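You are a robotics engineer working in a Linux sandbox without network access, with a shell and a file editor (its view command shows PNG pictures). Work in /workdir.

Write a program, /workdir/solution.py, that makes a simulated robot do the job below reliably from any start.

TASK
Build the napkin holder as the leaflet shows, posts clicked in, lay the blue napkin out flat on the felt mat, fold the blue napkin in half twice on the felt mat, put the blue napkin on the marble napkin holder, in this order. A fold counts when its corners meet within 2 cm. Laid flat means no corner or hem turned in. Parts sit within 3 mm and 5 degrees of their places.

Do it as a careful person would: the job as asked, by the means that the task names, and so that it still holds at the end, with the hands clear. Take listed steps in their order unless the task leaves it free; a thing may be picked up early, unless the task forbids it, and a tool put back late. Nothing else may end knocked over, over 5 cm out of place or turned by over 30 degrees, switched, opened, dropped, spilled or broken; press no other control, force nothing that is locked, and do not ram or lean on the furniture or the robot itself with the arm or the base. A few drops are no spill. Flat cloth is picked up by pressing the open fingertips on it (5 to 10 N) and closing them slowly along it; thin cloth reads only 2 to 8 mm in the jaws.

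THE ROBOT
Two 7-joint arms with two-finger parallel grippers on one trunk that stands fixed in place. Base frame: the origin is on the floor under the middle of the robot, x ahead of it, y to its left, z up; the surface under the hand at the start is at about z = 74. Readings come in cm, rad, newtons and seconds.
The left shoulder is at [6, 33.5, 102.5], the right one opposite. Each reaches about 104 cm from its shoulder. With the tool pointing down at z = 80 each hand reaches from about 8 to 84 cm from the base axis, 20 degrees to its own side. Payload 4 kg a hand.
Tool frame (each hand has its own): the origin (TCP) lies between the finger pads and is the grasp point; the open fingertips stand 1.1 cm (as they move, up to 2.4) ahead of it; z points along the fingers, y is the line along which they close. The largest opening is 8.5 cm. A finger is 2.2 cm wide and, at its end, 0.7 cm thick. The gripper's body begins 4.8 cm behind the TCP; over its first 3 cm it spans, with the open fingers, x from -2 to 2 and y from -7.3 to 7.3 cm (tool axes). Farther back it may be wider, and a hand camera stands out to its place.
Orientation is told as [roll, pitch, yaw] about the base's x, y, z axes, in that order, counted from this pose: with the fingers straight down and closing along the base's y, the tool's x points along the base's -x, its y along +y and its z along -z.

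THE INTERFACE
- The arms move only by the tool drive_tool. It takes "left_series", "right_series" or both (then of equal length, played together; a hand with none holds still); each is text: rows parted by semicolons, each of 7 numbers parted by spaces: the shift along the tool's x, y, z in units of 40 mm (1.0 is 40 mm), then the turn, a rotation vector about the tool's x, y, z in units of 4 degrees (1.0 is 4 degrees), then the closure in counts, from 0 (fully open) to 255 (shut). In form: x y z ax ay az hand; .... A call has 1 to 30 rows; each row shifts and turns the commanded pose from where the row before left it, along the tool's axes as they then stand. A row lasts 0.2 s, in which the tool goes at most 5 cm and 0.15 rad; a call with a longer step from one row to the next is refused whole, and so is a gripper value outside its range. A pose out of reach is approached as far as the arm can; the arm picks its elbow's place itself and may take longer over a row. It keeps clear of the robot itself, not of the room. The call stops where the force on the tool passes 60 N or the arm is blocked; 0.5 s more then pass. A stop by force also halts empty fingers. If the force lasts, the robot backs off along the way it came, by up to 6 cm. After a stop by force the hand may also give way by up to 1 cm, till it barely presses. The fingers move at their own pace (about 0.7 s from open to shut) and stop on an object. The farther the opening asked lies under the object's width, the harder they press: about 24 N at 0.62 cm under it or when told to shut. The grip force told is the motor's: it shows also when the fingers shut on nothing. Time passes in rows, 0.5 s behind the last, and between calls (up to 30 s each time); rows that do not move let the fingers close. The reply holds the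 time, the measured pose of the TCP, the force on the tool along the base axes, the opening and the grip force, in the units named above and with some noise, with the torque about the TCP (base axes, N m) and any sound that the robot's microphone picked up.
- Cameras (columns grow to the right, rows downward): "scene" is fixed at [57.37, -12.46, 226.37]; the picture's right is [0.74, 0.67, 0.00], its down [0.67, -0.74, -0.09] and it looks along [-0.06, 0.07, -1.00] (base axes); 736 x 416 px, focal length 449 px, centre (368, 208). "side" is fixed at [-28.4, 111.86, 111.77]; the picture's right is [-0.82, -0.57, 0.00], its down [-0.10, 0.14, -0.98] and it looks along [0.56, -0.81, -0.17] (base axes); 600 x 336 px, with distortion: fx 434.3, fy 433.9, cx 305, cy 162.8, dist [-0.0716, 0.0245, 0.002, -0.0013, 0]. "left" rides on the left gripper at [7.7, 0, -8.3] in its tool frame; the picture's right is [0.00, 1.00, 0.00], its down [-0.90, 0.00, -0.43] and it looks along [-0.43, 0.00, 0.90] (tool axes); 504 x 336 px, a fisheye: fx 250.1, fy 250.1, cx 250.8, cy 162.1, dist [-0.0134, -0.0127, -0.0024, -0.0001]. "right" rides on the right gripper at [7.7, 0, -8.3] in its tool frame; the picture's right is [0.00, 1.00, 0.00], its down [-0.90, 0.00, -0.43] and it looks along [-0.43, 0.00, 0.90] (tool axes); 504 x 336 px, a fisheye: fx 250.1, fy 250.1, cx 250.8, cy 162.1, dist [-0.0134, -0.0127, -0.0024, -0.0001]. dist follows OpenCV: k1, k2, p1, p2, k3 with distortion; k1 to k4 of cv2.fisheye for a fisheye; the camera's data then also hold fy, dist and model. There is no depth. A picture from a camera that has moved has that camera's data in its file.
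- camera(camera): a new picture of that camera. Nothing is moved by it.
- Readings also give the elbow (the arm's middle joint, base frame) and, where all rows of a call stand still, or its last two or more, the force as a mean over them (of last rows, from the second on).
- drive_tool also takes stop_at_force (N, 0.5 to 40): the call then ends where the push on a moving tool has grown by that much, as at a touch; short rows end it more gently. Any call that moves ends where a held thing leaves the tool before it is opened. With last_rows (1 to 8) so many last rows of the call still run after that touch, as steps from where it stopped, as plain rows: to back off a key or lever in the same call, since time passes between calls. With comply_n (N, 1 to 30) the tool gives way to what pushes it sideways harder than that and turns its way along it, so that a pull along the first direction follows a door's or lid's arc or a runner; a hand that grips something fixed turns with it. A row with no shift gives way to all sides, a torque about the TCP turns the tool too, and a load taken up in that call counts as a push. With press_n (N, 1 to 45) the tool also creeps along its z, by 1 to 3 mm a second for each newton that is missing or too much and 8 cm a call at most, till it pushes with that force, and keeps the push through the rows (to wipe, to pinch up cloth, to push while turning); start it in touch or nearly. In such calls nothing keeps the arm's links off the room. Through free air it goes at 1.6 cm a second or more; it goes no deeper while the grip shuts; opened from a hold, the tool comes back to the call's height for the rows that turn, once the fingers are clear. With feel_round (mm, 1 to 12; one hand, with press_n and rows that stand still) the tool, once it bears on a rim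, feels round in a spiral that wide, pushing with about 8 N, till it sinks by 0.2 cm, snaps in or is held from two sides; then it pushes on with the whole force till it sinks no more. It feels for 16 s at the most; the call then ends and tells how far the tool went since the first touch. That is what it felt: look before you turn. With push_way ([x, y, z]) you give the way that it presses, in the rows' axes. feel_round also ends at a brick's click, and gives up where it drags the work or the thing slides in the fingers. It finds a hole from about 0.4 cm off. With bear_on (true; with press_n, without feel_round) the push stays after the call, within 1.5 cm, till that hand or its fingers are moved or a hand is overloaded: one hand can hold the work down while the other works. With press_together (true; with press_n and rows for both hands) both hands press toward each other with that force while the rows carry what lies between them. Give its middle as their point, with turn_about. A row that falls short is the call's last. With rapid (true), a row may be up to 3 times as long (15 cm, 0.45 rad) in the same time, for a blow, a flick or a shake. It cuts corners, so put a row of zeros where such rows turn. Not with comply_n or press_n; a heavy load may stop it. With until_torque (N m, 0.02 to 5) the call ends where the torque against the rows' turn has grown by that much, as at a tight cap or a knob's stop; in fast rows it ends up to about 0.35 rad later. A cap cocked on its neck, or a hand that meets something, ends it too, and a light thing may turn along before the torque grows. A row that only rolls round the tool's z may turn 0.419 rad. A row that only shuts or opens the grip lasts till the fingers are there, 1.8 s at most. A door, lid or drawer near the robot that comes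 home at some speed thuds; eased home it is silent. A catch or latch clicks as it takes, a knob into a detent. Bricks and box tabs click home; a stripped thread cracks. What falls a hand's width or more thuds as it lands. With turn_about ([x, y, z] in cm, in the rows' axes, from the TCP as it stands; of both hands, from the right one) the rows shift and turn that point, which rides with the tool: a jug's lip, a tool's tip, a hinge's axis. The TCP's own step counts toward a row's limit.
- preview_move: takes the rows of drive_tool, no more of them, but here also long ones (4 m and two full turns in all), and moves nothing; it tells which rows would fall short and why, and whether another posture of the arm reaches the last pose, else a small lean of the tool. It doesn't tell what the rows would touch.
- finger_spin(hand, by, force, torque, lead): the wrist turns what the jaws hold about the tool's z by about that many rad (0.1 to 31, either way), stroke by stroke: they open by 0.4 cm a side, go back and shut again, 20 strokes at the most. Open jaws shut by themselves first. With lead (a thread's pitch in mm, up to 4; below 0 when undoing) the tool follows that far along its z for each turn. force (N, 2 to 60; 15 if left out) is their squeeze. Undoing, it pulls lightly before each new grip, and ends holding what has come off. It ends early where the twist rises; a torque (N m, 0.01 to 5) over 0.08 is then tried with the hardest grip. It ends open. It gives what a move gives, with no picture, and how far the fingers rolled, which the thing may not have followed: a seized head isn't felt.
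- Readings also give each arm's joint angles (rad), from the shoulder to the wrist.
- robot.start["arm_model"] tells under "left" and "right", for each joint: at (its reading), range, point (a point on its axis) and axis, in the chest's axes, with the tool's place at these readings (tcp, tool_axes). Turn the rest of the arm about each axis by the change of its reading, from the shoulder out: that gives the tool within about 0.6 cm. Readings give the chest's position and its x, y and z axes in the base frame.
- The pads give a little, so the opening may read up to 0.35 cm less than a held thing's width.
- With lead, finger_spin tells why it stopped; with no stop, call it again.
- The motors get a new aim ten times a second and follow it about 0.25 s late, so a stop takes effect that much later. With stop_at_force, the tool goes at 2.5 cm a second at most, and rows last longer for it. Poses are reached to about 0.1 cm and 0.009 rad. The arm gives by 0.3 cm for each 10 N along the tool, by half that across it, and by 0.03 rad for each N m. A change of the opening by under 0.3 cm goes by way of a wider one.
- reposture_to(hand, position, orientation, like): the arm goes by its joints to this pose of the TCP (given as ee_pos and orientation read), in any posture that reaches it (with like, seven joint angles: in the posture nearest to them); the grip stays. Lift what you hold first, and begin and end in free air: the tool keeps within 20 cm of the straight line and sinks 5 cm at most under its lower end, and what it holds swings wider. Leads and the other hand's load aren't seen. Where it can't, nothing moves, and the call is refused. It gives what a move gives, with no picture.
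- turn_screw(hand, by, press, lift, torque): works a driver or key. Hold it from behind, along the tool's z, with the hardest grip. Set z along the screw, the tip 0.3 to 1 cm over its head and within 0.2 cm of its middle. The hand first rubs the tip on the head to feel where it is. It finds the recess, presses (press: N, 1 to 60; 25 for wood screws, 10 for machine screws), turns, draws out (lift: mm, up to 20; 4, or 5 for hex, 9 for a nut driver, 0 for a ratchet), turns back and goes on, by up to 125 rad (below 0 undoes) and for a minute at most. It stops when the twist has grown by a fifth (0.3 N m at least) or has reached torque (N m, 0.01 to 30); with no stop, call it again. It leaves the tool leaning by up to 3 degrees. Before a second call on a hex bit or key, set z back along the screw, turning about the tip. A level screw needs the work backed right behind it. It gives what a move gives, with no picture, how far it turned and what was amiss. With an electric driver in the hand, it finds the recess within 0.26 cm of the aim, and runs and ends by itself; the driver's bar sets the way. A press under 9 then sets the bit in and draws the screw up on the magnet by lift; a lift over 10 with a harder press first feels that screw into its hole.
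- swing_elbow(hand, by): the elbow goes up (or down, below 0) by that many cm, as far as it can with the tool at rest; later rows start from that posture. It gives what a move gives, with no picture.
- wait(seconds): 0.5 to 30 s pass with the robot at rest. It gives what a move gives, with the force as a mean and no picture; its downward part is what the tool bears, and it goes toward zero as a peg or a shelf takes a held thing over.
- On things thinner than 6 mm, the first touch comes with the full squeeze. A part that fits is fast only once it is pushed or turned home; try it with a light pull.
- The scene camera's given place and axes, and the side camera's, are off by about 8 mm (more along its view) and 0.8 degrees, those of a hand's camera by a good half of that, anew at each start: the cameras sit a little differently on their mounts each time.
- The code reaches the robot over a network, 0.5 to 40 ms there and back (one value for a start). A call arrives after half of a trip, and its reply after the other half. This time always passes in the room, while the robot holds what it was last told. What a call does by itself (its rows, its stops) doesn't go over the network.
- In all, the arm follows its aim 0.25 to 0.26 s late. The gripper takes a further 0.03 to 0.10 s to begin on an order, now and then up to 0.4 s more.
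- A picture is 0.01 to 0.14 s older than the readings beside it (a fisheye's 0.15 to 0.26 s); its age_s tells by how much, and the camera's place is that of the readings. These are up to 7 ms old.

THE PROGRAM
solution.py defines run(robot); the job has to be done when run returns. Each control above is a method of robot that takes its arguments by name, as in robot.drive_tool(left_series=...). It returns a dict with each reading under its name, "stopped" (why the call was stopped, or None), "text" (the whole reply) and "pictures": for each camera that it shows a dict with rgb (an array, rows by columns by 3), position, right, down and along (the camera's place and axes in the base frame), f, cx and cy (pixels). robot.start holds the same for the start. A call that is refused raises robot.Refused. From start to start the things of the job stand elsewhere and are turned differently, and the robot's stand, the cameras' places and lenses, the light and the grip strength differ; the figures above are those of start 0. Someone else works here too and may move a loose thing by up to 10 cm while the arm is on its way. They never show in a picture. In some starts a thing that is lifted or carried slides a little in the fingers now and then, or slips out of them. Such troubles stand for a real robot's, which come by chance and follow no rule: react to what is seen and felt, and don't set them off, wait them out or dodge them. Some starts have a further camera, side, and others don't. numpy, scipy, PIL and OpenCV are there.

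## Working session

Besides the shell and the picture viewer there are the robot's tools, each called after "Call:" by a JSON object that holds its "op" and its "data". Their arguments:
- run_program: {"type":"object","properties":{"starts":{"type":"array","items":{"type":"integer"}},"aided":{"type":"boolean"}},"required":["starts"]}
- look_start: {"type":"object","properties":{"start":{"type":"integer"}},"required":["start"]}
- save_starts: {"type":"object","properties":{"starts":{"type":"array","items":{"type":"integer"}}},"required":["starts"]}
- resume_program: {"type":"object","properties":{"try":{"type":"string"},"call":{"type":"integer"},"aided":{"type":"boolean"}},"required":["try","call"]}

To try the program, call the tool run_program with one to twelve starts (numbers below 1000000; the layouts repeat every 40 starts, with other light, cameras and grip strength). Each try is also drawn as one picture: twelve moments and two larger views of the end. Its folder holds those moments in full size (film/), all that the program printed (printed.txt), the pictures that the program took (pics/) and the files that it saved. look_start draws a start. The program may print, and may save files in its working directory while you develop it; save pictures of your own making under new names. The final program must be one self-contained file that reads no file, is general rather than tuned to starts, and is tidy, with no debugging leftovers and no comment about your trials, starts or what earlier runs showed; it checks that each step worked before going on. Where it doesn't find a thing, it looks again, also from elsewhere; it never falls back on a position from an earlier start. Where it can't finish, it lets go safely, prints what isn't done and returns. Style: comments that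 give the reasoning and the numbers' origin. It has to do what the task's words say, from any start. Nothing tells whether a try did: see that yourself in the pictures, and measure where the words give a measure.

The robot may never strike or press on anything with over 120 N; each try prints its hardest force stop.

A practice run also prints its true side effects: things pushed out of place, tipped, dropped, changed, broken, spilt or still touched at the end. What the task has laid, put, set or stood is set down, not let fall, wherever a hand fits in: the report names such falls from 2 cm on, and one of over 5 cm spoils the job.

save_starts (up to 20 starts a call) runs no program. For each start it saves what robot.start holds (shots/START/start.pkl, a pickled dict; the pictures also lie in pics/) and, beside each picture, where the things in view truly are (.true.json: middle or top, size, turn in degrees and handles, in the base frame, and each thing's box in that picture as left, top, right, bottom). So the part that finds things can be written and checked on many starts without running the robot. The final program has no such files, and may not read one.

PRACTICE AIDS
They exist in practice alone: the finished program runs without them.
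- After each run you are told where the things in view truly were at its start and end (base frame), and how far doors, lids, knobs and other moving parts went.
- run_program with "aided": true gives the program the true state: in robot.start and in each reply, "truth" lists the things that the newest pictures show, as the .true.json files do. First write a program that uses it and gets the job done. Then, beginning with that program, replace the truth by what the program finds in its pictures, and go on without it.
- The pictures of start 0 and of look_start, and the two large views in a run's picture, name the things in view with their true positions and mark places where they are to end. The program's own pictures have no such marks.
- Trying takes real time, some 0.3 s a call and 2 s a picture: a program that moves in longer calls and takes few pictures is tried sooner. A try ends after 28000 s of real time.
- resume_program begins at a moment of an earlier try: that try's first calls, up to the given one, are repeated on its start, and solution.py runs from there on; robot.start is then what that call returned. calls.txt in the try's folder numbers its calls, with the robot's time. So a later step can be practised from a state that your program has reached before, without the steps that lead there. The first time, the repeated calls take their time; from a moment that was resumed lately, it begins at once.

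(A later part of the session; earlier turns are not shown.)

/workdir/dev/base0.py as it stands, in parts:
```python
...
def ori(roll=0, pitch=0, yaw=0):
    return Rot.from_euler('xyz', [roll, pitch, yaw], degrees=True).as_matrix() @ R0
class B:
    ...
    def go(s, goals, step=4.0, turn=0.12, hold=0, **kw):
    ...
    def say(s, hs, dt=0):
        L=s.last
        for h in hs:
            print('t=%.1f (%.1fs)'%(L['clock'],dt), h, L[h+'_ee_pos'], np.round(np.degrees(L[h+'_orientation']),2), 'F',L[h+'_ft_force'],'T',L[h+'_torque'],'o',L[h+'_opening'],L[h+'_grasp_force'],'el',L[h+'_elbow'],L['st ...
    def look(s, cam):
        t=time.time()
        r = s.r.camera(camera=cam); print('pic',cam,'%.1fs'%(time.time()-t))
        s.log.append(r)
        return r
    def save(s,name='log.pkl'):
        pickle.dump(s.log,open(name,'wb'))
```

View /workdir/tmp/a.png

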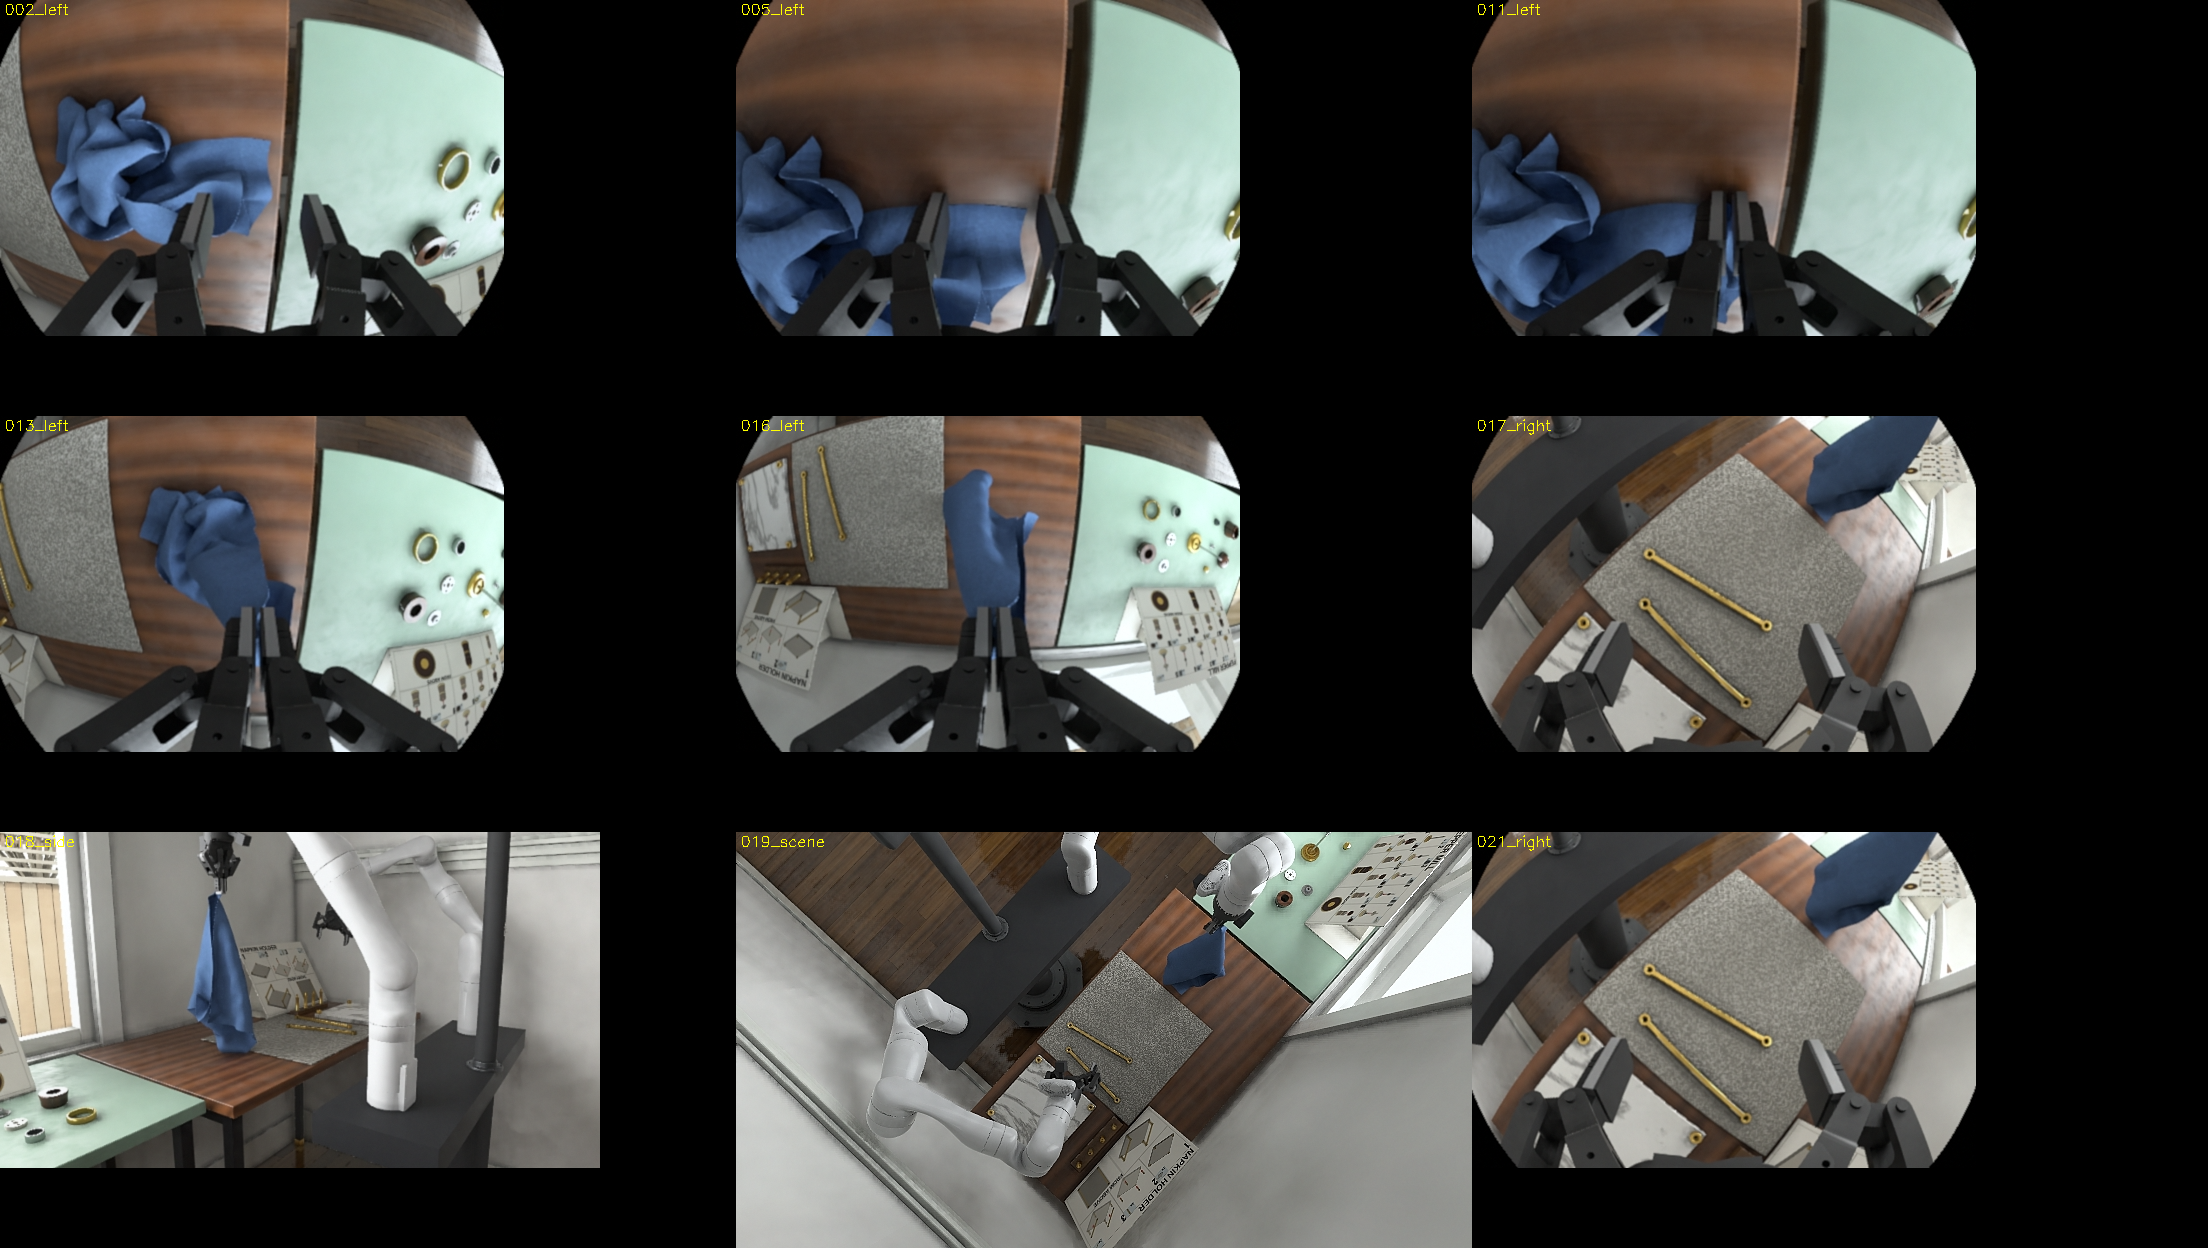

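```bash
cd /workdir; grep -o "stopped in row 11.*" runs/004_start0/printed.txt | head -1; which gcc g++ cc clang; pip list 2>/dev/null | head -40; cat dev/base0.py > solution.py; cat >> solution.py <<'EOF'
def run(robot):
    b=B(robot)
    T={t['name']:t for t in robot.start['truth']}
    hx,hy,_=T['marble napkin holder']['top']
    def J(): print('      q',b.last['right_joint angles'], b.last.get("right joints allow a turn about the tool's z of"))
    b.last=robot.swing_elbow(hand='right',by=20); b.say(['right']); J(); print(b.last['text'][-300:])
    b.go({'right':([hx,hy+10,98],ori(0,0,0))}); J()
    b.go({'right':([hx,hy+10,98],ori(0,0,-90))}); J()
    b.last=robot.swing_elbow(hand='right',by=20); b.say(['right']); J()
    b.go({'right':([hx,hy,95],ori(0,0,-90))}); J(); b.look('right')
    b.go({'right':([hx+11.75,hy-11.75,88],ori(0,0,-90))}); J(); b.look('right'); b.look('scene')
    b.go({'right':([hx-11.75,hy-11.75,88],ori(0,0,-90))}); J(); b.look('right')
    b.last=robot.swing_elbow(hand='right',by=20); b.say(['right']); J()
    b.go({'right':([hx-11.75,hy-11.75,82],ori(0,0,-90))}); J(); b.look('right')
    b.go({'right':([hx,hy-8,90],ori(0,0,-90),255)}); J()
    b.go({'right':([hx,hy-8,90],ori(-35,0,0)@ori().T@ori(0,0,-90),255)}); J(); b.look('right')
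    b.go({'right':([hx,hy-25,90],None,255)},stop_at_force=3); J(); b.look('right')
    b.go({'right':([hx,hy-5,92],None,255)}); J()
    b.go({'right':([hx,hy-5,92],ori(0,0,0),200)}); J()
    b.go({'right':([hx,hy-11.75,83],ori(0,0,0),200)}); J(); b.look('right'); b.look('scene')
    b.go({'right':([hx,hy-11.75,90],ori(0,0,0),200)}); J()
    b.save()
EOF
```

```text
stopped in row 11 (right hand): the arm was blocked (upper arm on something outside); the commanded pose is now the measured one 
which: no gcc in (/usr/local/sbin:/usr/local/bin:/usr/sbin:/usr/bin:/sbin:/bin)
which: no g++ in (/usr/local/sbin:/usr/local/bin:/usr/sbin:/usr/bin:/sbin:/bin)
which: no cc in (/usr/local/sbin:/usr/local/bin:/usr/sbin:/usr/bin:/sbin:/bin)
which: no clang in (/usr/local/sbin:/usr/local/bin:/usr/sbin:/usr/bin:/sbin:/bin)
```

Call:
{"op": "run_program", "data": {"starts": [0,3,17,9], "aided": true}}

```text
start 0: the program ran to its end; ended at 30 s after 25 calls; force stops 0; side effects: none; picture: runs/005_start0/film.png
truly, at the start (base frame, cm): brass rail middle [53.5, -14.9, 75.0], turned -4.0 degrees; brass rail middle [48.0, -5.3, 75.0], turned 11.0 degrees; brass post middle [70.0, -22.7, 78.3], turned 89.0 degrees; brass post middle [69.9, -28.2, 78.3], turned 89.0 degrees; brass post middle [69.8, -33.7, 78.3], turned 89.0 degrees; brass post middle [69.7, -39.2, 78.3], turned 89.0 degrees; blue napkin middle [52.0, 38.9, 76.4], its own corners [[44.2, 41.0, 74.7], [50.4, 28.2, 74.6], [50.4, 40.1, 80.2], [48.5, 51.8, 74.1]], 20% lying open; felt mat top [52.8, 2.0, 74.5], turned -90.0 degrees; marble napkin holder top [48.5, -35.0, 75.5], turned -90.0 degrees; napkin holder middle [48.5, -35.0, 75.4], turned -90.0 degrees; post block middle [69.9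, -30.9, 74.8], turned -1.0 degrees; napkin holder leaflet middle [84.1, -31.0, 87.3], turned -90.0 degrees
truly, at the end (base frame, cm): brass rail middle [53.5, -14.9, 75.0], turned -4.0 degrees; brass rail middle [48.0, -5.3, 75.0], turned 11.0 degrees; brass post middle [70.0, -22.7, 78.3], turned 89.0 degrees; brass post middle [69.9, -28.2, 78.3], turned 89.0 degrees; brass post middle [69.8, -33.7, 78.3], turned 89.0 degrees; brass post middle [69.7, -39.2, 78.3], turned 89.0 degrees; blue napkin middle [52.0, 38.9, 76.4], its own corners [[44.2, 41.0, 74.7], [50.4, 28.2, 74.6], [50.4, 40.1, 80.2], [48.5, 51.8, 74.1]], 20% lying open; felt mat top [52.8, 2.0, 74.5], turned -90.0 degrees; marble napkin holder top [48.5, -35.0, 75.5], turned -90.0 degrees; napkin holder middle [48.5, -35.0, 75.4], turned -90.0 degrees; post block middle [69.9, -30.9, 74.8], turned -1.0 degrees; napkin holder leaflet middle [84.1, -31.0, 87.3], turned -90.0 degrees
2.098] [6.283, -2.443]
pic right 1.0s
t=12.8 (0.0s) right [36.82, -46.85, 87.87] [  0.29  -0.34 -89.78] F [0.0, 0.7, 0.0] T [0.0, 0.02, 0.01] o 8.52 0.1 el [18.73, -36.9, 142.46] None 
      q [-0.26, 0.312, 0.204, 2.117, -0.093, 0.714, 2.098] None
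t=13.7 (0.6s) right [36.71, -46.67, 82.05] [ -0.17   0.11 -90.3 ] F [0.0, -0.2, 0.3] T [0.01, -0.02, -0.03] o 8.52 0.1 el [23.21, -38.85, 140.41] None 
      q [-0.298, 0.449, 0.161, 2.183, -0.141, 0.522, 2.133] [6.283, -2.269]
pic right 1.1s
t=15.0 (1.7s) right [48.56, -42.95, 90.1] [  0.    0.  -89.9] F [0.5, 0.6, 0.3] T [-0.01, 0.0, -0.01] o 0.0 19.7 el [24.79, -35.37, 139.85] None 
      q [-0.089, 0.463, 0.204, 1.768, -0.113, 0.923, 1.913] [5.934, -2.269]
t=16.7 (2.1s) right [48.42, -43.03, 89.96] [  0.17 -34.89 -90.53] F [-0.6, 0.4, 0.3] T [-0.01, 0.01, 0.0] o 0.0 19.6 el [26.39, -21.64, 137.33] None 
      q [0.539, 0.583, 0.529, 1.866, 0.436, 0.86, 1.182] [5.76, -2.269]
pic right 1.0s
t=21.9 (2.8s) right [48.45, -53.73, 89.96] [  0.17 -34.89 -90.41] F [-0.4, 0.3, 0.9] T [0.02, 0.0, 0.0] o 0.0 19.8 el [28.26, -26.62, 137.69] stopped in row 4 (right hand): the force on the tool changed by as much as was asked; the commanded pose now lies on the row's line, as far along as the tool got 
      q [0.298, 0.574, 0.538, 1.883, 0.499, 0.716, 1.342] [5.934, -2.094]
pic right 1.1s
t=23.3 (1.0s) right [48.46, -39.91, 92.1] [  0.29 -35.01 -90.41] F [0.1, -0.3, 0.2] T [0.0, -0.05, 0.02] o 0.0 19.4 el [24.98, -21.28, 138.3] None 
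      q [0.588, 0.55, 0.496, 1.819, 0.433, 0.969, 1.148] [5.76, -2.269]
t=26.7 (1.7s) right [48.63, -40.12, 91.91] [0.   0.29 0.4 ] F [-0.3, 0.4, -0.2] T [0.06, 0.0, 0.02] o 1.8 0.1 el [22.49, -42.89, 139.69] None 
      q [-0.517, 0.483, -0.503, 1.733, 0.271, 0.998, 3.061] [6.283, -0.873]
t=28.7 (1.0s) right [48.87, -43.1, 86.5] [-0.69 -0.4   1.03] F [0.6, -0.2, 0.7] T [-0.03, 0.03, 0.04] o 1.8 0.1 el [24.64, -46.29, 137.81] stopped in row 3 (right hand): the arm was blocked (upper arm on something outside); the commanded pose is now the measured one 
      q [-0.59, 0.588, -0.538, 1.794, 0.4, 0.857, 3.021] [6.283, -0.698]
pic right 1.1s
pic scene 0.5s
t=29.6 (0.6s) right [48.91, -43.51, 87.22] [-1.09 -0.63  1.32] F [0.2, -0.7, -0.9] T [-0.01, 0.0, 0.01] o 1.8 0.0 el [24.26, -46.73, 137.46] stopped in row 2 (right hand): the arm was blocked (upper arm on something outside); the commanded pose is now the measured one 
      q [-0.613, 0.583, -0.562, 1.784, 0.414, 0.88, 3.023] [6.283, -0.698]

start 3: the program ran to its end; ended at 32 s after 25 calls; force stops 0; side effects: none; picture: runs/005_start3/film.png
truly, at the start (base frame, cm): brass rail middle [42.4, 4.8, 75.0], turned 21.0 degrees; brass rail middle [46.8, -6.3, 75.0], turned 9.0 degrees; brass post middle [65.0, -24.4, 78.3], turned 93.0 degrees; brass post middle [65.2, -29.9, 78.3], turned 93.0 degrees; brass post middle [65.4, -35.4, 78.3], turned 93.0 degrees; brass post middle [65.7, -40.9, 78.3], turned 93.0 degrees; blue napkin middle [44.2, 38.3, 76.4], its own corners [[38.2, 38.1, 74.5], [45.7, 27.9, 74.2], [41.2, 33.4, 80.0], [39.7, 52.3, 74.1]], 17% lying open; felt mat top [47.8, 2.0, 74.5], turned -90.0 degrees; marble napkin holder top [43.5, -35.0, 75.5], turned -90.0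 degrees; napkin holder middle [43.5, -35.0, 75.4], turned -90.0 degrees; post block middle [65.3, -32.6, 74.8], turned 3.0 degrees; napkin holder leaflet middle [79.1, -31.0, 87.3], turned -90.0 degrees
truly, at the end (base frame, cm): brass rail middle [42.4, 4.8, 75.0], turned 21.0 degrees; brass rail middle [46.8, -6.3, 75.0], turned 9.0 degrees; brass post middle [65.0, -24.4, 78.3], turned 93.0 degrees; brass post middle [65.2, -29.9, 78.3], turned 93.0 degrees; brass post middle [65.4, -35.4, 78.3], turned 93.0 degrees; brass post middle [65.7, -40.9, 78.3], turned 93.0 degrees; blue napkin middle [44.2, 38.3, 76.4], its own corners [[38.2, 38.1, 74.5], [45.7, 27.9, 74.2], [41.2, 33.4, 80.0], [39.7, 52.3, 74.1]], 17% lying open; felt mat top [47.8, 2.0, 74.5], turned -90.0 degrees; marble napkin holder top [43.5, -35.0, 75.5], turned -90.0 degrees; napkin holder middle [43.5, -35.0, 75.4], turned -90.0 degrees; post block middle [65.3, -32.6, 74.8], turned 3.0 degrees; napkin holder leaflet middle [79.1, -31.0, 87.3], turned -90.0 degrees
8, 2.243, -0.021, 0.668, 2.093] [6.283, -2.618]
pic right 0.8s
t=13.2 (0.0s) right [31.69, -46.9, 87.93] [  0.23  -0.23 -90.18] F [-0.4, -0.1, 1.3] T [-0.04, 0.01, 0.0] o 8.54 0.0 el [14.11, -37.8, 143.25] None 
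      q [-0.442, 0.227, 0.068, 2.244, -0.021, 0.668, 2.091] None
t=14.9 (1.0s) right [31.82, -46.66, 81.98] [ -0.11  -0.11 -89.67] F [-0.5, 0.1, -0.4] T [0.04, 0.04, -0.03] o 8.54 0.1 el [20.53, -39.7, 141.48] None 
      q [-0.424, 0.387, 0.084, 2.32, -0.068, 0.438, 2.138] [6.283, -2.269]
pic right 1.0s
t=17.0 (1.2s) right [43.3, -43.24, 90.14] [  0.     0.23 -89.9 ] F [0.7, -0.1, 0.4] T [-0.04, -0.01, 0.0] o 0.0 12.7 el [20.4, -36.63, 141.65] None 
      q [-0.218, 0.363, 0.073, 1.927, -0.04, 0.853, 1.887] [6.109, -2.443]
t=18.9 (1.0s) right [43.61, -42.83, 89.95] [ -0.11 -34.89 -90.01] F [0.8, 0.1, -0.7] T [0.0, -0.01, 0.0] o 0.0 13.2 el [23.92, -24.82, 139.86] None 
      q [0.464, 0.48, 0.354, 2.014, 0.597, 0.862, 0.993] [5.76, -2.269]
pic right 0.8s
t=24.2 (3.0s) right [43.5, -53.72, 89.88] [ -0.11 -34.78 -90.01] F [1.1, 1.7, 0.4] T [0.0, 0.0, 0.0] o 0.0 13.2 el [25.15, -29.32, 139.93] stopped in row 4 (right hand): the force on the tool changed by as much as was asked; the commanded pose now lies on the row's line, as far along as the tool got 
      q [0.218, 0.473, 0.408, 2.042, 0.691, 0.693, 1.166] [5.934, -2.094]
pic right 0.9s
t=25.5 (0.8s) right [43.53, -39.89, 92.01] [  0.   -34.89 -90.01] F [0.2, 0.0, -0.7] T [0.0, 0.03, 0.01] o 0.0 12.6 el [22.3, -24.69, 140.41] None 
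      q [0.496, 0.443, 0.295, 1.97, 0.578, 0.974, 0.965] [5.934, -2.269]
t=29.0 (1.8s) right [43.59, -40.18, 92.06] [-0.4  -0.11  0.11] F [-0.2, 0.1, -0.2] T [-0.02, 0.0, 0.01] o 1.81 0.2 el [18.41, -42.89, 141.63] None 
      q [-0.627, 0.387, -0.583, 1.895, 0.271, 0.932, 3.058] [6.283, -1.047]
t=30.9 (1.1s) right [43.61, -43.36, 87.9] [-0.52  0.    0.52] F [0.2, 1.1, -0.7] T [-0.01, 0.0, -0.02] o 1.81 0.0 el [20.41, -46.06, 139.88] stopped in row 3 (right hand): the arm was blocked (upper arm on something outside); the commanded pose is now the measured one 
      q [-0.703, 0.487, -0.606, 1.932, 0.38, 0.833, 3.042] [6.283, -0.873]
pic right 1.1s
pic scene 0.6s
t=31.8 (0.5s) right [43.63, -44.79, 89.25] [-0.86 -0.23  0.92] F [-0.1, 0.6, 0.3] T [-0.01, 0.0, 0.0] o 1.81 0.1 el [19.09, -47.21, 139.99] stopped in row 1 (right hand): the arm was blocked; the commanded pose is now the measured one 
      q [-0.787, 0.485, -0.681, 1.906, 0.41, 0.883, 3.056] [6.283, -0.698]

start 17: the program ran to its end; ended at 20 s after 25 calls; force stops 0; side effects: none; picture: runs/005_start17/film.png
truly, at the start (base frame, cm): brass rail middle [59.5, -26.3, 75.0], turned 4.0 degrees; brass rail middle [59.3, -10.6, 75.0], turned 57.0 degrees; brass post middle [75.8, -41.8, 78.3], turned 100.0 degrees; brass post middle [76.8, -47.3, 78.3], turned 100.0 degrees; brass post middle [77.7, -52.7, 78.3], turned 100.0 degrees; brass post middle [78.6, -58.1, 78.3], turned 100.0 degrees; blue napkin middle [69.3, 23.6, 76.4], its own corners [[63.0, 25.0, 74.1], [69.6, 13.1, 74.3], [65.1, 26.5, 78.8], [68.6, 37.8, 74.1]], 17% lying open; felt mat top [62.8, -13.0, 74.5], turned -90.0 degrees; marble napkin holder top [58.5, -50.0, 75.5], turned -90.0 degrees; napkin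 holder middle [58.5, -50.0, 75.4], turned -90.0 degrees
truly, at the end (base frame, cm): brass rail middle [59.5, -26.3, 75.0], turned 4.0 degrees; brass rail middle [59.3, -10.6, 75.0], turned 57.0 degrees; brass post middle [75.8, -41.8, 78.3], turned 100.0 degrees; brass post middle [76.8, -47.3, 78.3], turned 100.0 degrees; brass post middle [77.7, -52.7, 78.3], turned 100.0 degrees; brass post middle [78.6, -58.1, 78.3], turned 100.0 degrees; blue napkin middle [69.3, 23.6, 76.4], its own corners [[63.0, 25.0, 74.1], [69.6, 13.1, 74.3], [65.1, 26.5, 78.8], [68.6, 37.8, 74.1]], 17% lying open; felt mat top [62.8, -13.0, 74.5], turned -90.0 degrees; marble napkin holder top [58.5, -50.0, 75.5], turned -90.0 degrees; napkin holder middle [58.5, -50.0, 75.4], turned -90.0 degrees; post block middle [77.2, -50.0, 74.8], turned 10.0 degrees; napkin holder leaflet middle [94.2, -46.2, 87.3], turned -87.0 degrees
, -0.4, -0.3] T [0.02, 0.03, -0.01] o 8.52 0.1 el [42.99, -16.8, 114.5] None 
      q [0.445, 1.267, 2.009, 1.332, -1.356, 2.047, -3.061] [0.0, -6.283]
pic right 0.7s
pic scene 0.5s
t=9.8 (1.3s) right [46.83, -60.54, 88.42] [  0.23   0.   -88.24] F [-0.5, -0.5, -0.6] T [-0.01, -0.01, -0.01] o 8.52 0.1 el [47.98, -32.27, 105.54] None 
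      q [0.049, 1.487, 2.058, 1.62, -1.456, 2.051, -3.061] [0.0, -6.283]
pic right 0.8s
t=10.7 (0.0s) right [46.83, -60.54, 88.42] [  0.23   0.   -88.12] F [-0.3, -0.2, -0.3] T [-0.01, 0.03, -0.03] o 8.52 0.0 el [47.98, -32.27, 105.54] None 
      q [0.049, 1.487, 2.056, 1.62, -1.454, 2.049, -3.06] None
t=11.5 (0.4s) right [46.89, -60.73, 87.11] [  0.23   0.   -88.12] F [-0.3, -0.3, -0.9] T [0.0, -0.01, -0.04] o 8.52 0.1 el [47.98, -32.62, 104.07] None 
      q [0.045, 1.517, 2.053, 1.628, -1.482, 2.047, -3.061] [0.0, -6.109]
pic right 0.8s
t=12.7 (0.7s) right [46.98, -60.63, 87.15] [  0.23   0.   -88.12] F [0.2, 0.0, 0.1] T [0.03, -0.01, 0.01] o 0.0 22.2 el [48.09, -32.38, 104.37] None 
      q [0.049, 1.513, 2.051, 1.628, -1.48, 2.046, -3.065] [0.0, -6.109]
t=13.5 (0.5s) right [47.05, -60.53, 87.19] [  0.17   0.   -87.61] F [0.2, 0.2, -0.3] T [-0.04, 0.03, 0.02] o 0.0 23.0 el [48.39, -32.23, 104.23] None 
      q [0.052, 1.513, 2.051, 1.627, -1.48, 2.046, -3.06] [0.0, -6.109]
pic right 1.0s
t=14.2 (0.5s) right [47.12, -60.66, 87.22] [  0.17   0.   -87.61] F [0.2, -0.1, 1.3] T [-0.01, 0.02, 0.0] o 0.0 22.9 el [48.29, -32.67, 104.73] None 
      q [0.049, 1.511, 2.049, 1.623, -1.48, 2.044, -3.061] [0.0, -6.109]
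pic right 0.8s
t=15.0 (0.5s) right [47.26, -60.45, 87.33] [  0.17   0.   -87.61] F [-0.4, 0.3, -0.4] T [-0.03, 0.02, -0.02] o 0.0 22.5 el [47.66, -32.15, 104.47] None 
      q [0.054, 1.51, 2.049, 1.621, -1.478, 2.044, -3.067] [0.0, -6.109]
t=18.1 (1.6s) right [58.43, -54.94, 91.96] [-0.11 -0.11  0.52] F [-0.1, 0.4, -0.5] T [-0.01, 0.04, -0.06] o 1.8 0.0 el [44.45, -27.1, 119.05] None 
      q [0.183, 1.15, 1.59, 1.26, -1.175, 1.712, -2.023] [1.047, -6.283]
t=19.3 (0.6s) right [58.42, -61.84, 83.05] [ 0.11  0.11 -0.11] F [-0.2, 0.5, 0.1] T [0.02, 0.01, 0.01] o 1.8 0.1 el [46.54, -32.79, 113.66] None 
      q [0.033, 1.288, 1.501, 1.227, -1.279, 1.604, -1.953] [1.047, -6.283]
pic right 1.2s
pic scene 0.5s
t=20.3 (0.5s) right [58.42, -61.67, 90.0] [-0.11  0.   -0.11] F [0.0, 0.4, 0.3] T [-0.01, 0.0, -0.03] o 1.8 0.1 el [45.25, -33.38, 117.58] None 
      q [0.023, 1.194, 1.55, 1.15, -1.215, 1.703, -1.997] [1.047, -6.109]

start 9: the program ran to its end; ended at 25 s after 25 calls; force stops 0; side effects: none; picture: runs/005_start9/film.png
truly, at the start (base frame, cm): brass rail middle [48.5, -28.2, 75.0], turned -3.0 degrees; brass rail middle [46.5, -16.7, 75.0], turned 146.0 degrees; brass post middle [67.6, -37.7, 78.3], turned 93.0 degrees; brass post middle [67.9, -43.2, 78.3], turned 93.0 degrees; brass post middle [68.2, -48.7, 78.3], turned 93.0 degrees; brass post middle [68.5, -54.2, 78.3], turned 93.0 degrees; blue napkin middle [53.1, 22.3, 76.4], its own corners [[45.7, 23.0, 74.2], [51.2, 11.6, 74.1], [48.1, 22.0, 78.6], [52.6, 36.0, 74.1]], 18% lying open; felt mat top [52.8, -13.0, 74.5], turned -90.0 degrees; marble napkin holder top [48.5, -50.0, 75.5], turned -90.0 degrees; napkin holder middle [48.5, -50.0, 75.4], turned -90.0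 degrees
truly, at the end (base frame, cm): brass rail middle [48.5, -28.2, 75.0], turned -3.0 degrees; brass rail middle [46.5, -16.7, 75.0], turned 146.0 degrees; brass post middle [67.6, -37.7, 78.3], turned 93.0 degrees; brass post middle [67.9, -43.2, 78.3], turned 93.0 degrees; brass post middle [68.2, -48.7, 78.3], turned 93.0 degrees; brass post middle [68.5, -54.2, 78.3], turned 93.0 degrees; blue napkin middle [53.1, 22.3, 76.4], its own corners [[45.7, 23.0, 74.2], [51.2, 11.6, 74.1], [48.1, 22.0, 78.6], [52.6, 36.0, 74.1]], 18% lying open; felt mat top [52.8, -13.0, 74.5], turned -90.0 degrees; marble napkin holder top [48.5, -50.0, 75.5], turned -90.0 degrees; napkin holder middle [48.5, -50.0, 75.4], turned -90.0 degrees; post block middle [68.1, -46.0, 74.8], turned 3.0 degrees; napkin holder leaflet middle [84.5, -43.4, 87.3], turned -92.0 degrees
3, -0.2, -0.4] T [-0.01, 0.03, -0.01] o 8.51 0.1 el [42.26, -14.75, 114.14] None 
      q [0.503, 1.281, 2.114, 1.682, -1.189, 2.047, -3.06] [0.0, -6.283]
pic right 0.8s
pic scene 0.6s
t=11.9 (1.1s) right [36.79, -61.87, 88.09] [  0.23   0.17 -89.78] F [-0.3, 0.8, 0.4] T [-0.02, -0.01, 0.0] o 8.51 0.2 el [45.75, -31.83, 116.54] None 
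      q [0.061, 1.211, 1.792, 1.869, -1.164, 1.669, -2.84] [0.175, -6.283]
pic right 0.8s
t=13.5 (0.0s) right [36.77, -61.85, 88.13] [  0.11   0.11 -90.3 ] F [0.1, 0.2, -0.7] T [0.03, 0.04, -0.01] o 8.51 0.0 el [38.94, -32.03, 128.5] None 
      q [0.061, 0.881, 1.429, 1.869, -0.927, 1.278, -3.058] None
t=14.6 (0.7s) right [36.7, -61.75, 81.9] [ -0.29   0.   -89.73] F [-1.1, -0.5, -0.9] T [0.04, -0.01, 0.01] o 8.51 0.0 el [41.12, -33.35, 125.63] None 
      q [0.019, 0.974, 1.323, 1.936, -1.051, 1.168, -2.978] [0.175, -6.283]
pic right 0.8s
t=16.4 (1.0s) right [45.9, -58.81, 88.4] [  0.    -0.4  -90.01] F [0.4, -0.6, -0.1] T [-0.02, 0.0, 0.04] o 0.03 23.4 el [47.75, -30.41, 105.47] None 
      q [0.094, 1.489, 2.068, 1.684, -1.419, 2.046, -3.065] [0.0, -6.283]
t=17.3 (0.8s) right [46.18, -58.46, 88.88] [ -0.11  -6.07 -89.04] F [0.2, 0.1, 0.5] T [0.01, -0.02, -0.02] o 0.03 24.0 el [48.12, -28.57, 102.8] None 
      q [0.14, 1.55, 2.169, 1.733, -1.447, 2.051, -3.058] [0.0, -6.283]
pic right 0.8s
t=19.3 (1.2s) right [46.48, -61.79, 88.94] [ -0.11  -6.02 -89.04] F [-0.9, -0.3, 0.3] T [0.0, 0.03, -0.02] o 0.03 23.5 el [47.97, -32.11, 103.02] None 
      q [0.059, 1.548, 2.159, 1.66, -1.491, 2.049, -3.065] [0.0, -6.109]
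pic right 0.8s
t=20.0 (0.4s) right [46.67, -60.98, 89.35] [ -0.11  -6.02 -88.46] F [-0.1, 0.2, -0.5] T [-0.01, -0.01, 0.0] o 0.03 23.5 el [48.33, -31.1, 103.17] None 
      q [0.079, 1.539, 2.166, 1.667, -1.478, 2.053, -3.061] [0.0, -6.109]
t=23.1 (1.8s) right [48.35, -54.96, 92.24] [-0.29 -0.4  -0.11] F [-0.3, 0.4, 0.5] T [0.0, 0.0, 0.0] o 1.79 0.0 el [42.7, -23.76, 121.09] None 
      q [0.276, 1.098, 1.698, 1.63, -1.096, 1.651, -1.738] [1.396, -6.283]
t=24.2 (1.0s) right [48.57, -61.63, 83.14] [0.4  0.   0.11] F [-0.2, -1.0, 0.1] T [-0.03, 0.0, -0.02] o 1.79 0.2 el [46.01, -30.7, 115.38] None 
      q [0.091, 1.246, 1.559, 1.593, -1.246, 1.559, -1.642] [1.396, -6.283]
pic right 0.8s
pic scene 0.6s
t=25.2 (0.5s) right [48.47, -61.46, 90.01] [-0.11  0.23  0.17] F [-0.3, 0.0, 0.4] T [0.0, 0.01, 0.0] o 1.79 0.0 el [44.59, -30.19, 119.0] None 
      q [0.101, 1.148, 1.632, 1.525, -1.147, 1.644, -1.686] [1.396, -6.283]
```

```bash
cd /workdir; for d in $(ls -d runs/* | tail -4); do echo $d; grep -v "^pic" $d/printed.txt | sed -e 's/ F \[.*\] T \[[^]]*\]//' | cut -c1-260; done
```

```text
runs/005_start0
t=2.2 (0.0s) right [50.64, -19.76, 102.83] [0. 0. 0.] o 8.52 0.1 el [22.05, -30.84, 141.45] None 
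      q [0.166, 0.4, -0.182, 1.421, 0.072, 1.326, 2.793] None
 8.52
right_grasp_force: 0.1
right_joint angles: [0.166, 0.4, -0.182, 1.421, 0.072, 1.326, 2.793]
right_elbow: [22.05, -30.84, 141.45]
right hand out of reach, approached as far as the arm can: row 1
chest position: [-0.0, 0.01, 102.49]
chest axes: [[1.0, 0.0, 0.0], [0.0, 1.0, 0.0], [0.0, 0.0, 1.0]]
t=3.1 (0.5s) right [48.4, -25.08, 97.99] [ 0.23 -0.11  0.  ] o 8.52 0.0 el [20.61, -32.84, 141.71] None 
      q [0.052, 0.36, -0.176, 1.642, 0.065, 1.141, 2.897] [6.283, -0.175]
t=6.4 (1.9s) right [48.58, -24.94, 97.96] [ -0.11  -0.29 -90.07] o 8.52 0.2 el [20.14, -29.0, 141.45] None 
      q [0.3, 0.356, 0.155, 1.642, -0.054, 1.148, 1.436] [5.585, -1.745]
t=7.2 (0.0s) right [48.58, -24.94, 97.98] [  0.    -0.29 -89.9 ] o 8.52 0.0 el [20.28, -29.34, 141.82] None 
      q [0.3, 0.356, 0.155, 1.642, -0.054, 1.148, 1.44] None
t=8.4 (0.7s) right [48.48, -35.09, 94.97] [ -0.11  -0.11 -89.9 ] o 8.52 0.1 el [21.53, -32.08, 141.61] None 
      q [0.08, 0.374, 0.18, 1.726, -0.072, 1.051, 1.696] [5.76, -2.618]
t=10.1 (1.3s) right [60.18, -46.63, 88.01] [ -0.11   0.4  -90.3 ] o 8.52 0.0 el [33.77, -37.7, 133.51] None 
      q [-0.147, 0.735, 0.192, 1.33, -0.15, 1.094, 1.925] [5.585, -1.92]
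t=11.9 (1.4s) right [36.8, -46.86, 87.88] [  0.29  -0.34 -89.78] o 8.52 0.1 el [18.45, -37.02, 142.53] None 
      q [-0.26, 0.311, 0.204, 2.119, -0.093, 0.712, 2.098] [6.283, -2.443]
t=12.8 (0.0s) right [36.82, -46.85, 87.87] [  0.29  -0.34 -89.78] o 8.52 0.1 el [18.73, -36.9, 142.46] None 
      q [-0.26, 0.312, 0.204, 2.117, -0.093, 0.714, 2.098] None
t=13.7 (0.6s) right [36.71, -46.67, 82.05] [ -0.17   0.11 -90.3 ] o 8.52 0.1 el [23.21, -38.85, 140.41] None 
      q [-0.298, 0.449, 0.161, 2.183, -0.141, 0.522, 2.133] [6.283, -2.269]
t=15.0 (1.7s) right [48.56, -42.95, 90.1] [  0.    0.  -89.9] o 0.0 19.7 el [24.79, -35.37, 139.85] None 
      q [-0.089, 0.463, 0.204, 1.768, -0.113, 0.923, 1.913] [5.934, -2.269]
t=16.7 (2.1s) right [48.42, -43.03, 89.96] [  0.17 -34.89 -90.53] o 0.0 19.6 el [26.39, -21.64, 137.33] None 
      q [0.539, 0.583, 0.529, 1.866, 0.436, 0.86, 1.182] [5.76, -2.269]
t=21.9 (2.8s) right [48.45, -53.73, 89.96] [  0.17 -34.89 -90.41] o 0.0 19.8 el [28.26, -26.62, 137.69] stopped in row 4 (right hand): the force on the tool changed by as much as was asked; the commanded pose now lies on the row's line, as far along as the too
      q [0.298, 0.574, 0.538, 1.883, 0.499, 0.716, 1.342] [5.934, -2.094]
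t=23.3 (1.0s) right [48.46, -39.91, 92.1] [  0.29 -35.01 -90.41] o 0.0 19.4 el [24.98, -21.28, 138.3] None 
      q [0.588, 0.55, 0.496, 1.819, 0.433, 0.969, 1.148] [5.76, -2.269]
t=26.7 (1.7s) right [48.63, -40.12, 91.91] [0.   0.29 0.4 ] o 1.8 0.1 el [22.49, -42.89, 139.69] None 
      q [-0.517, 0.483, -0.503, 1.733, 0.271, 0.998, 3.061] [6.283, -0.873]
t=28.7 (1.0s) right [48.87, -43.1, 86.5] [-0.69 -0.4   1.03] o 1.8 0.1 el [24.64, -46.29, 137.81] stopped in row 3 (right hand): the arm was blocked (upper arm on something outside); the commanded pose is now the measured one 
      q [-0.59, 0.588, -0.538, 1.794, 0.4, 0.857, 3.021] [6.283, -0.698]
t=29.6 (0.6s) right [48.91, -43.51, 87.22] [-1.09 -0.63  1.32] o 1.8 0.0 el [24.26, -46.73, 137.46] stopped in row 2 (right hand): the arm was blocked (upper arm on something outside); the commanded pose is now the measured one 
      q [-0.613, 0.583, -0.562, 1.784, 0.414, 0.88, 3.023] [6.283, -0.698]
runs/005_start17
t=1.2 (0.0s) right [46.19, -42.41, 108.23] [0. 0. 0.] o 8.52 0.1 el [17.5, -29.83, 142.93] None 
      q [0.342, 0.283, 0.782, 1.482, -0.199, 1.459, -2.7] None
 8.52
right_grasp_force: 0.1
right_joint angles: [0.342, 0.283, 0.782, 1.482, -0.199, 1.459, -2.7]
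right_elbow: [17.5, -29.83, 142.93]
right hand out of reach, approached as far as the arm can: row 1
chest position: [0.0, -0.01, 102.48]
chest axes: [[1.0, 0.0, 0.0], [0.0, 1.0, 0.0], [0.0, 0.0, 1.0]]
t=2.8 (1.0s) right [58.69, -40.04, 97.94] [-0.11  0.11  0.  ] o 8.52 0.1 el [30.62, -27.53, 135.7] None 
      q [0.246, 0.639, 0.7, 1.295, -0.401, 1.351, -2.7] [0.698, -6.283]
t=5.3 (3.2s) right [58.41, -39.95, 97.91] [  0.11  -0.34 -52.2 ] o 8.52 0.0 el [42.7, -16.56, 115.05] None 
      q [0.461, 1.258, 2.005, 1.325, -1.344, 2.047, -3.063] [0.0, -6.283]
t=6.2 (0.0s) right [58.39, -39.98, 97.94] [  0.11  -0.23 -52.2 ] o 8.52 0.0 el [42.73, -16.61, 114.7] None 
      q [0.459, 1.257, 2.002, 1.325, -1.344, 2.047, -3.063] None
t=6.9 (0.4s) right [58.22, -40.18, 97.86] [  0.17  -0.17 -52.71] o 8.52 0.0 el [42.73, -16.61, 114.7] None 
      q [0.457, 1.258, 2.002, 1.332, -1.342, 2.046, -3.063] [0.0, -6.283]
t=7.7 (0.5s) right [58.4, -40.68, 97.61] [  0.29  -0.4  -53.  ] o 8.52 0.1 el [42.99, -16.8, 114.5] None 
      q [0.445, 1.267, 2.009, 1.332, -1.356, 2.047, -3.061] [0.0, -6.283]
t=9.8 (1.3s) right [46.83, -60.54, 88.42] [  0.23   0.   -88.24] o 8.52 0.1 el [47.98, -32.27, 105.54] None 
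      q [0.049, 1.487, 2.058, 1.62, -1.456, 2.051, -3.061] [0.0, -6.283]
t=10.7 (0.0s) right [46.83, -60.54, 88.42] [  0.23   0.   -88.12] o 8.52 0.0 el [47.98, -32.27, 105.54] None 
      q [0.049, 1.487, 2.056, 1.62, -1.454, 2.049, -3.06] None
t=11.5 (0.4s) right [46.89, -60.73, 87.11] [  0.23   0.   -88.12] o 8.52 0.1 el [47.98, -32.62, 104.07] None 
      q [0.045, 1.517, 2.053, 1.628, -1.482, 2.047, -3.061] [0.0, -6.109]
t=12.7 (0.7s) right [46.98, -60.63, 87.15] [  0.23   0.   -88.12] o 0.0 22.2 el [48.09, -32.38, 104.37] None 
      q [0.049, 1.513, 2.051, 1.628, -1.48, 2.046, -3.065] [0.0, -6.109]
t=13.5 (0.5s) right [47.05, -60.53, 87.19] [  0.17   0.   -87.61] o 0.0 23.0 el [48.39, -32.23, 104.23] None 
      q [0.052, 1.513, 2.051, 1.627, -1.48, 2.046, -3.06] [0.0, -6.109]
t=14.2 (0.5s) right [47.12, -60.66, 87.22] [  0.17   0.   -87.61] o 0.0 22.9 el [48.29, -32.67, 104.73] None 
      q [0.049, 1.511, 2.049, 1.623, -1.48, 2.044, -3.061] [0.0, -6.109]
t=15.0 (0.5s) right [47.26, -60.45, 87.33] [  0.17   0.   -87.61] o 0.0 22.5 el [47.66, -32.15, 104.47] None 
      q [0.054, 1.51, 2.049, 1.621, -1.478, 2.044, -3.067] [0.0, -6.109]
t=18.1 (1.6s) right [58.43, -54.94, 91.96] [-0.11 -0.11  0.52] o 1.8 0.0 el [44.45, -27.1, 119.05] None 
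      q [0.183, 1.15, 1.59, 1.26, -1.175, 1.712, -2.023] [1.047, -6.283]
t=19.3 (0.6s) right [58.42, -61.84, 83.05] [ 0.11  0.11 -0.11] o 1.8 0.1 el [46.54, -32.79, 113.66] None 
      q [0.033, 1.288, 1.501, 1.227, -1.279, 1.604, -1.953] [1.047, -6.283]
t=20.3 (0.5s) right [58.42, -61.67, 90.0] [-0.11  0.   -0.11] o 1.8 0.1 el [45.25, -33.38, 117.58] None 
      q [0.023, 1.194, 1.55, 1.15, -1.215, 1.703, -1.997] [1.047, -6.109]
runs/005_start3
t=1.7 (0.0s) right [51.78, -16.49, 104.32] [ 0.   -0.11  0.  ] o 8.54 0.0 el [23.83, -30.69, 140.54] None 
      q [0.168, 0.452, -0.286, 1.304, 0.126, 1.401, 2.695] None
8.54
right_grasp_force: 0.0
right_joint angles: [0.168, 0.452, -0.286, 1.304, 0.126, 1.401, 2.695]
right_elbow: [23.83, -30.69, 140.54]
right hand out of reach, approached as far as the arm can: row 1
chest position: [-0.0, 0.0, 102.48]
chest axes: [[1.0, 0.0, 0.0], [0.0, 1.0, 0.0], [0.0, 0.0, 1.0]]
t=3.0 (0.8s) right [43.39, -25.15, 97.95] [ 0.11 -0.29  0.  ] o 8.54 0.0 el [16.69, -33.71, 142.95] None 
      q [-0.026, 0.26, -0.288, 1.796, 0.082, 1.093, 2.852] [6.283, -1.396]
t=6.3 (1.9s) right [43.6, -24.84, 97.96] [ -0.52   0.11 -89.9 ] o 8.54 0.0 el [16.74, -31.46, 143.15] None 
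      q [0.176, 0.258, -0.04, 1.784, 0.009, 1.108, 1.354] [5.585, -2.967]
t=7.2 (0.0s) right [43.6, -24.85, 97.98] [ -0.4    0.11 -89.73] o 8.54 0.0 el [16.53, -31.78, 143.07] None 
      q [0.175, 0.258, -0.042, 1.784, 0.009, 1.107, 1.356] None
t=8.3 (0.8s) right [43.54, -34.88, 95.2] [  0.11   0.11 -90.18] o 8.54 0.1 el [16.81, -34.05, 143.1] None 
      q [-0.038, 0.265, 0.021, 1.874, -0.009, 1.0, 1.632] [5.934, -1.571]
t=9.8 (1.4s) right [55.08, -46.93, 87.91] [  0.    -0.11 -90.18] o 8.54 0.0 el [30.25, -39.46, 136.4] None 
      q [-0.229, 0.632, 0.08, 1.531, -0.056, 0.981, 1.892] [5.76, -2.094]
t=12.3 (1.8s) right [31.7, -46.91, 87.94] [  0.23  -0.23 -90.18] o 8.54 0.1 el [14.11, -37.8, 143.25] None 
      q [-0.442, 0.227, 0.068, 2.243, -0.021, 0.668, 2.093] [6.283, -2.618]
t=13.2 (0.0s) right [31.69, -46.9, 87.93] [  0.23  -0.23 -90.18] o 8.54 0.0 el [14.11, -37.8, 143.25] None 
      q [-0.442, 0.227, 0.068, 2.244, -0.021, 0.668, 2.091] None
t=14.9 (1.0s) right [31.82, -46.66, 81.98] [ -0.11  -0.11 -89.67] o 8.54 0.1 el [20.53, -39.7, 141.48] None 
      q [-0.424, 0.387, 0.084, 2.32, -0.068, 0.438, 2.138] [6.283, -2.269]
t=17.0 (1.2s) right [43.3, -43.24, 90.14] [  0.     0.23 -89.9 ] o 0.0 12.7 el [20.4, -36.63, 141.65] None 
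      q [-0.218, 0.363, 0.073, 1.927, -0.04, 0.853, 1.887] [6.109, -2.443]
t=18.9 (1.0s) right [43.61, -42.83, 89.95] [ -0.11 -34.89 -90.01] o 0.0 13.2 el [23.92, -24.82, 139.86] None 
      q [0.464, 0.48, 0.354, 2.014, 0.597, 0.862, 0.993] [5.76, -2.269]
t=24.2 (3.0s) right [43.5, -53.72, 89.88] [ -0.11 -34.78 -90.01] o 0.0 13.2 el [25.15, -29.32, 139.93] stopped in row 4 (right hand): the force on the tool changed by as much as was asked; the commanded pose now lies on the row's line, as far along as the tool
      q [0.218, 0.473, 0.408, 2.042, 0.691, 0.693, 1.166] [5.934, -2.094]
t=25.5 (0.8s) right [43.53, -39.89, 92.01] [  0.   -34.89 -90.01] o 0.0 12.6 el [22.3, -24.69, 140.41] None 
      q [0.496, 0.443, 0.295, 1.97, 0.578, 0.974, 0.965] [5.934, -2.269]
t=29.0 (1.8s) right [43.59, -40.18, 92.06] [-0.4  -0.11  0.11] o 1.81 0.2 el [18.41, -42.89, 141.63] None 
      q [-0.627, 0.387, -0.583, 1.895, 0.271, 0.932, 3.058] [6.283, -1.047]
t=30.9 (1.1s) right [43.61, -43.36, 87.9] [-0.52  0.    0.52] o 1.81 0.0 el [20.41, -46.06, 139.88] stopped in row 3 (right hand): the arm was blocked (upper arm on something outside); the commanded pose is now the measured one 
      q [-0.703, 0.487, -0.606, 1.932, 0.38, 0.833, 3.042] [6.283, -0.873]
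t=31.8 (0.5s) right [43.63, -44.79, 89.25] [-0.86 -0.23  0.92] o 1.81 0.1 el [19.09, -47.21, 139.99] stopped in row 1 (right hand): the arm was blocked; the commanded pose is now the measured one 
      q [-0.787, 0.485, -0.681, 1.906, 0.41, 0.883, 3.056] [6.283, -0.698]
runs/005_start9
t=0.8 (0.0s) right [22.96, -63.18, 103.87] [0. 0. 0.] o 8.51 0.0 el [11.84, -35.07, 143.92] None 
      q [-0.258, 0.134, 0.922, 1.789, -0.112, 1.272, -1.932] None
51
right_grasp_force: 0.0
right_joint angles: [-0.258, 0.134, 0.922, 1.789, -0.112, 1.272, -1.932]
right_elbow: [11.84, -35.07, 143.92]
right hand out of reach, approached as far as the arm can: row 1
chest position: [-0.0, 0.01, 102.5]
chest axes: [[1.0, 0.0, 0.0], [0.0, 1.0, 0.0], [0.0, 0.0, 1.0]]
t=3.9 (1.9s) right [48.55, -40.0, 98.08] [0. 0. 0.] o 8.51 0.0 el [21.96, -29.28, 141.25] None 
      q [0.271, 0.384, 0.613, 1.662, -0.236, 1.171, -2.742] [1.222, -6.283]
t=6.8 (3.2s) right [48.38, -40.05, 97.95] [  0.    -0.17 -70.59] o 8.51 0.1 el [40.97, -12.89, 115.09] None 
      q [0.562, 1.258, 2.122, 1.681, -1.154, 2.047, -3.063] [0.0, -6.283]
t=7.6 (0.0s) right [48.36, -40.08, 97.96] [  0.    -0.11 -70.47] o 8.51 0.1 el [40.98, -12.78, 115.04] None 
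      q [0.562, 1.257, 2.121, 1.679, -1.152, 2.047, -3.063] None
t=9.1 (0.9s) right [48.24, -41.18, 97.52] [  0.29  -0.23 -72.19] o 8.51 0.0 el [41.38, -13.75, 114.49] None 
      q [0.534, 1.269, 2.124, 1.689, -1.164, 2.049, -3.06] [0.0, -6.283]
t=9.8 (0.4s) right [48.7, -42.23, 96.95] [  0.52  -0.11 -72.82] o 8.51 0.1 el [42.26, -14.75, 114.14] None 
      q [0.503, 1.281, 2.114, 1.682, -1.189, 2.047, -3.06] [0.0, -6.283]
t=11.9 (1.1s) right [36.79, -61.87, 88.09] [  0.23   0.17 -89.78] o 8.51 0.2 el [45.75, -31.83, 116.54] None 
      q [0.061, 1.211, 1.792, 1.869, -1.164, 1.669, -2.84] [0.175, -6.283]
t=13.5 (0.0s) right [36.77, -61.85, 88.13] [  0.11   0.11 -90.3 ] o 8.51 0.0 el [38.94, -32.03, 128.5] None 
      q [0.061, 0.881, 1.429, 1.869, -0.927, 1.278, -3.058] None
t=14.6 (0.7s) right [36.7, -61.75, 81.9] [ -0.29   0.   -89.73] o 8.51 0.0 el [41.12, -33.35, 125.63] None 
      q [0.019, 0.974, 1.323, 1.936, -1.051, 1.168, -2.978] [0.175, -6.283]
t=16.4 (1.0s) right [45.9, -58.81, 88.4] [  0.    -0.4  -90.01] o 0.03 23.4 el [47.75, -30.41, 105.47] None 
      q [0.094, 1.489, 2.068, 1.684, -1.419, 2.046, -3.065] [0.0, -6.283]
t=17.3 (0.8s) right [46.18, -58.46, 88.88] [ -0.11  -6.07 -89.04] o 0.03 24.0 el [48.12, -28.57, 102.8] None 
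      q [0.14, 1.55, 2.169, 1.733, -1.447, 2.051, -3.058] [0.0, -6.283]
t=19.3 (1.2s) right [46.48, -61.79, 88.94] [ -0.11  -6.02 -89.04] o 0.03 23.5 el [47.97, -32.11, 103.02] None 
      q [0.059, 1.548, 2.159, 1.66, -1.491, 2.049, -3.065] [0.0, -6.109]
t=20.0 (0.4s) right [46.67, -60.98, 89.35] [ -0.11  -6.02 -88.46] o 0.03 23.5 el [48.33, -31.1, 103.17] None 
      q [0.079, 1.539, 2.166, 1.667, -1.478, 2.053, -3.061] [0.0, -6.109]
t=23.1 (1.8s) right [48.35, -54.96, 92.24] [-0.29 -0.4  -0.11] o 1.79 0.0 el [42.7, -23.76, 121.09] None 
      q [0.276, 1.098, 1.698, 1.63, -1.096, 1.651, -1.738] [1.396, -6.283]
t=24.2 (1.0s) right [48.57, -61.63, 83.14] [0.4  0.   0.11] o 1.79 0.2 el [46.01, -30.7, 115.38] None 
      q [0.091, 1.246, 1.559, 1.593, -1.246, 1.559, -1.642] [1.396, -6.283]
t=25.2 (0.5s) right [48.47, -61.46, 90.01] [-0.11  0.23  0.17] o 1.79 0.0 el [44.59, -30.19, 119.0] None 
      q [0.101, 1.148, 1.632, 1.525, -1.147, 1.644, -1.686] [1.396, -6.283]
```

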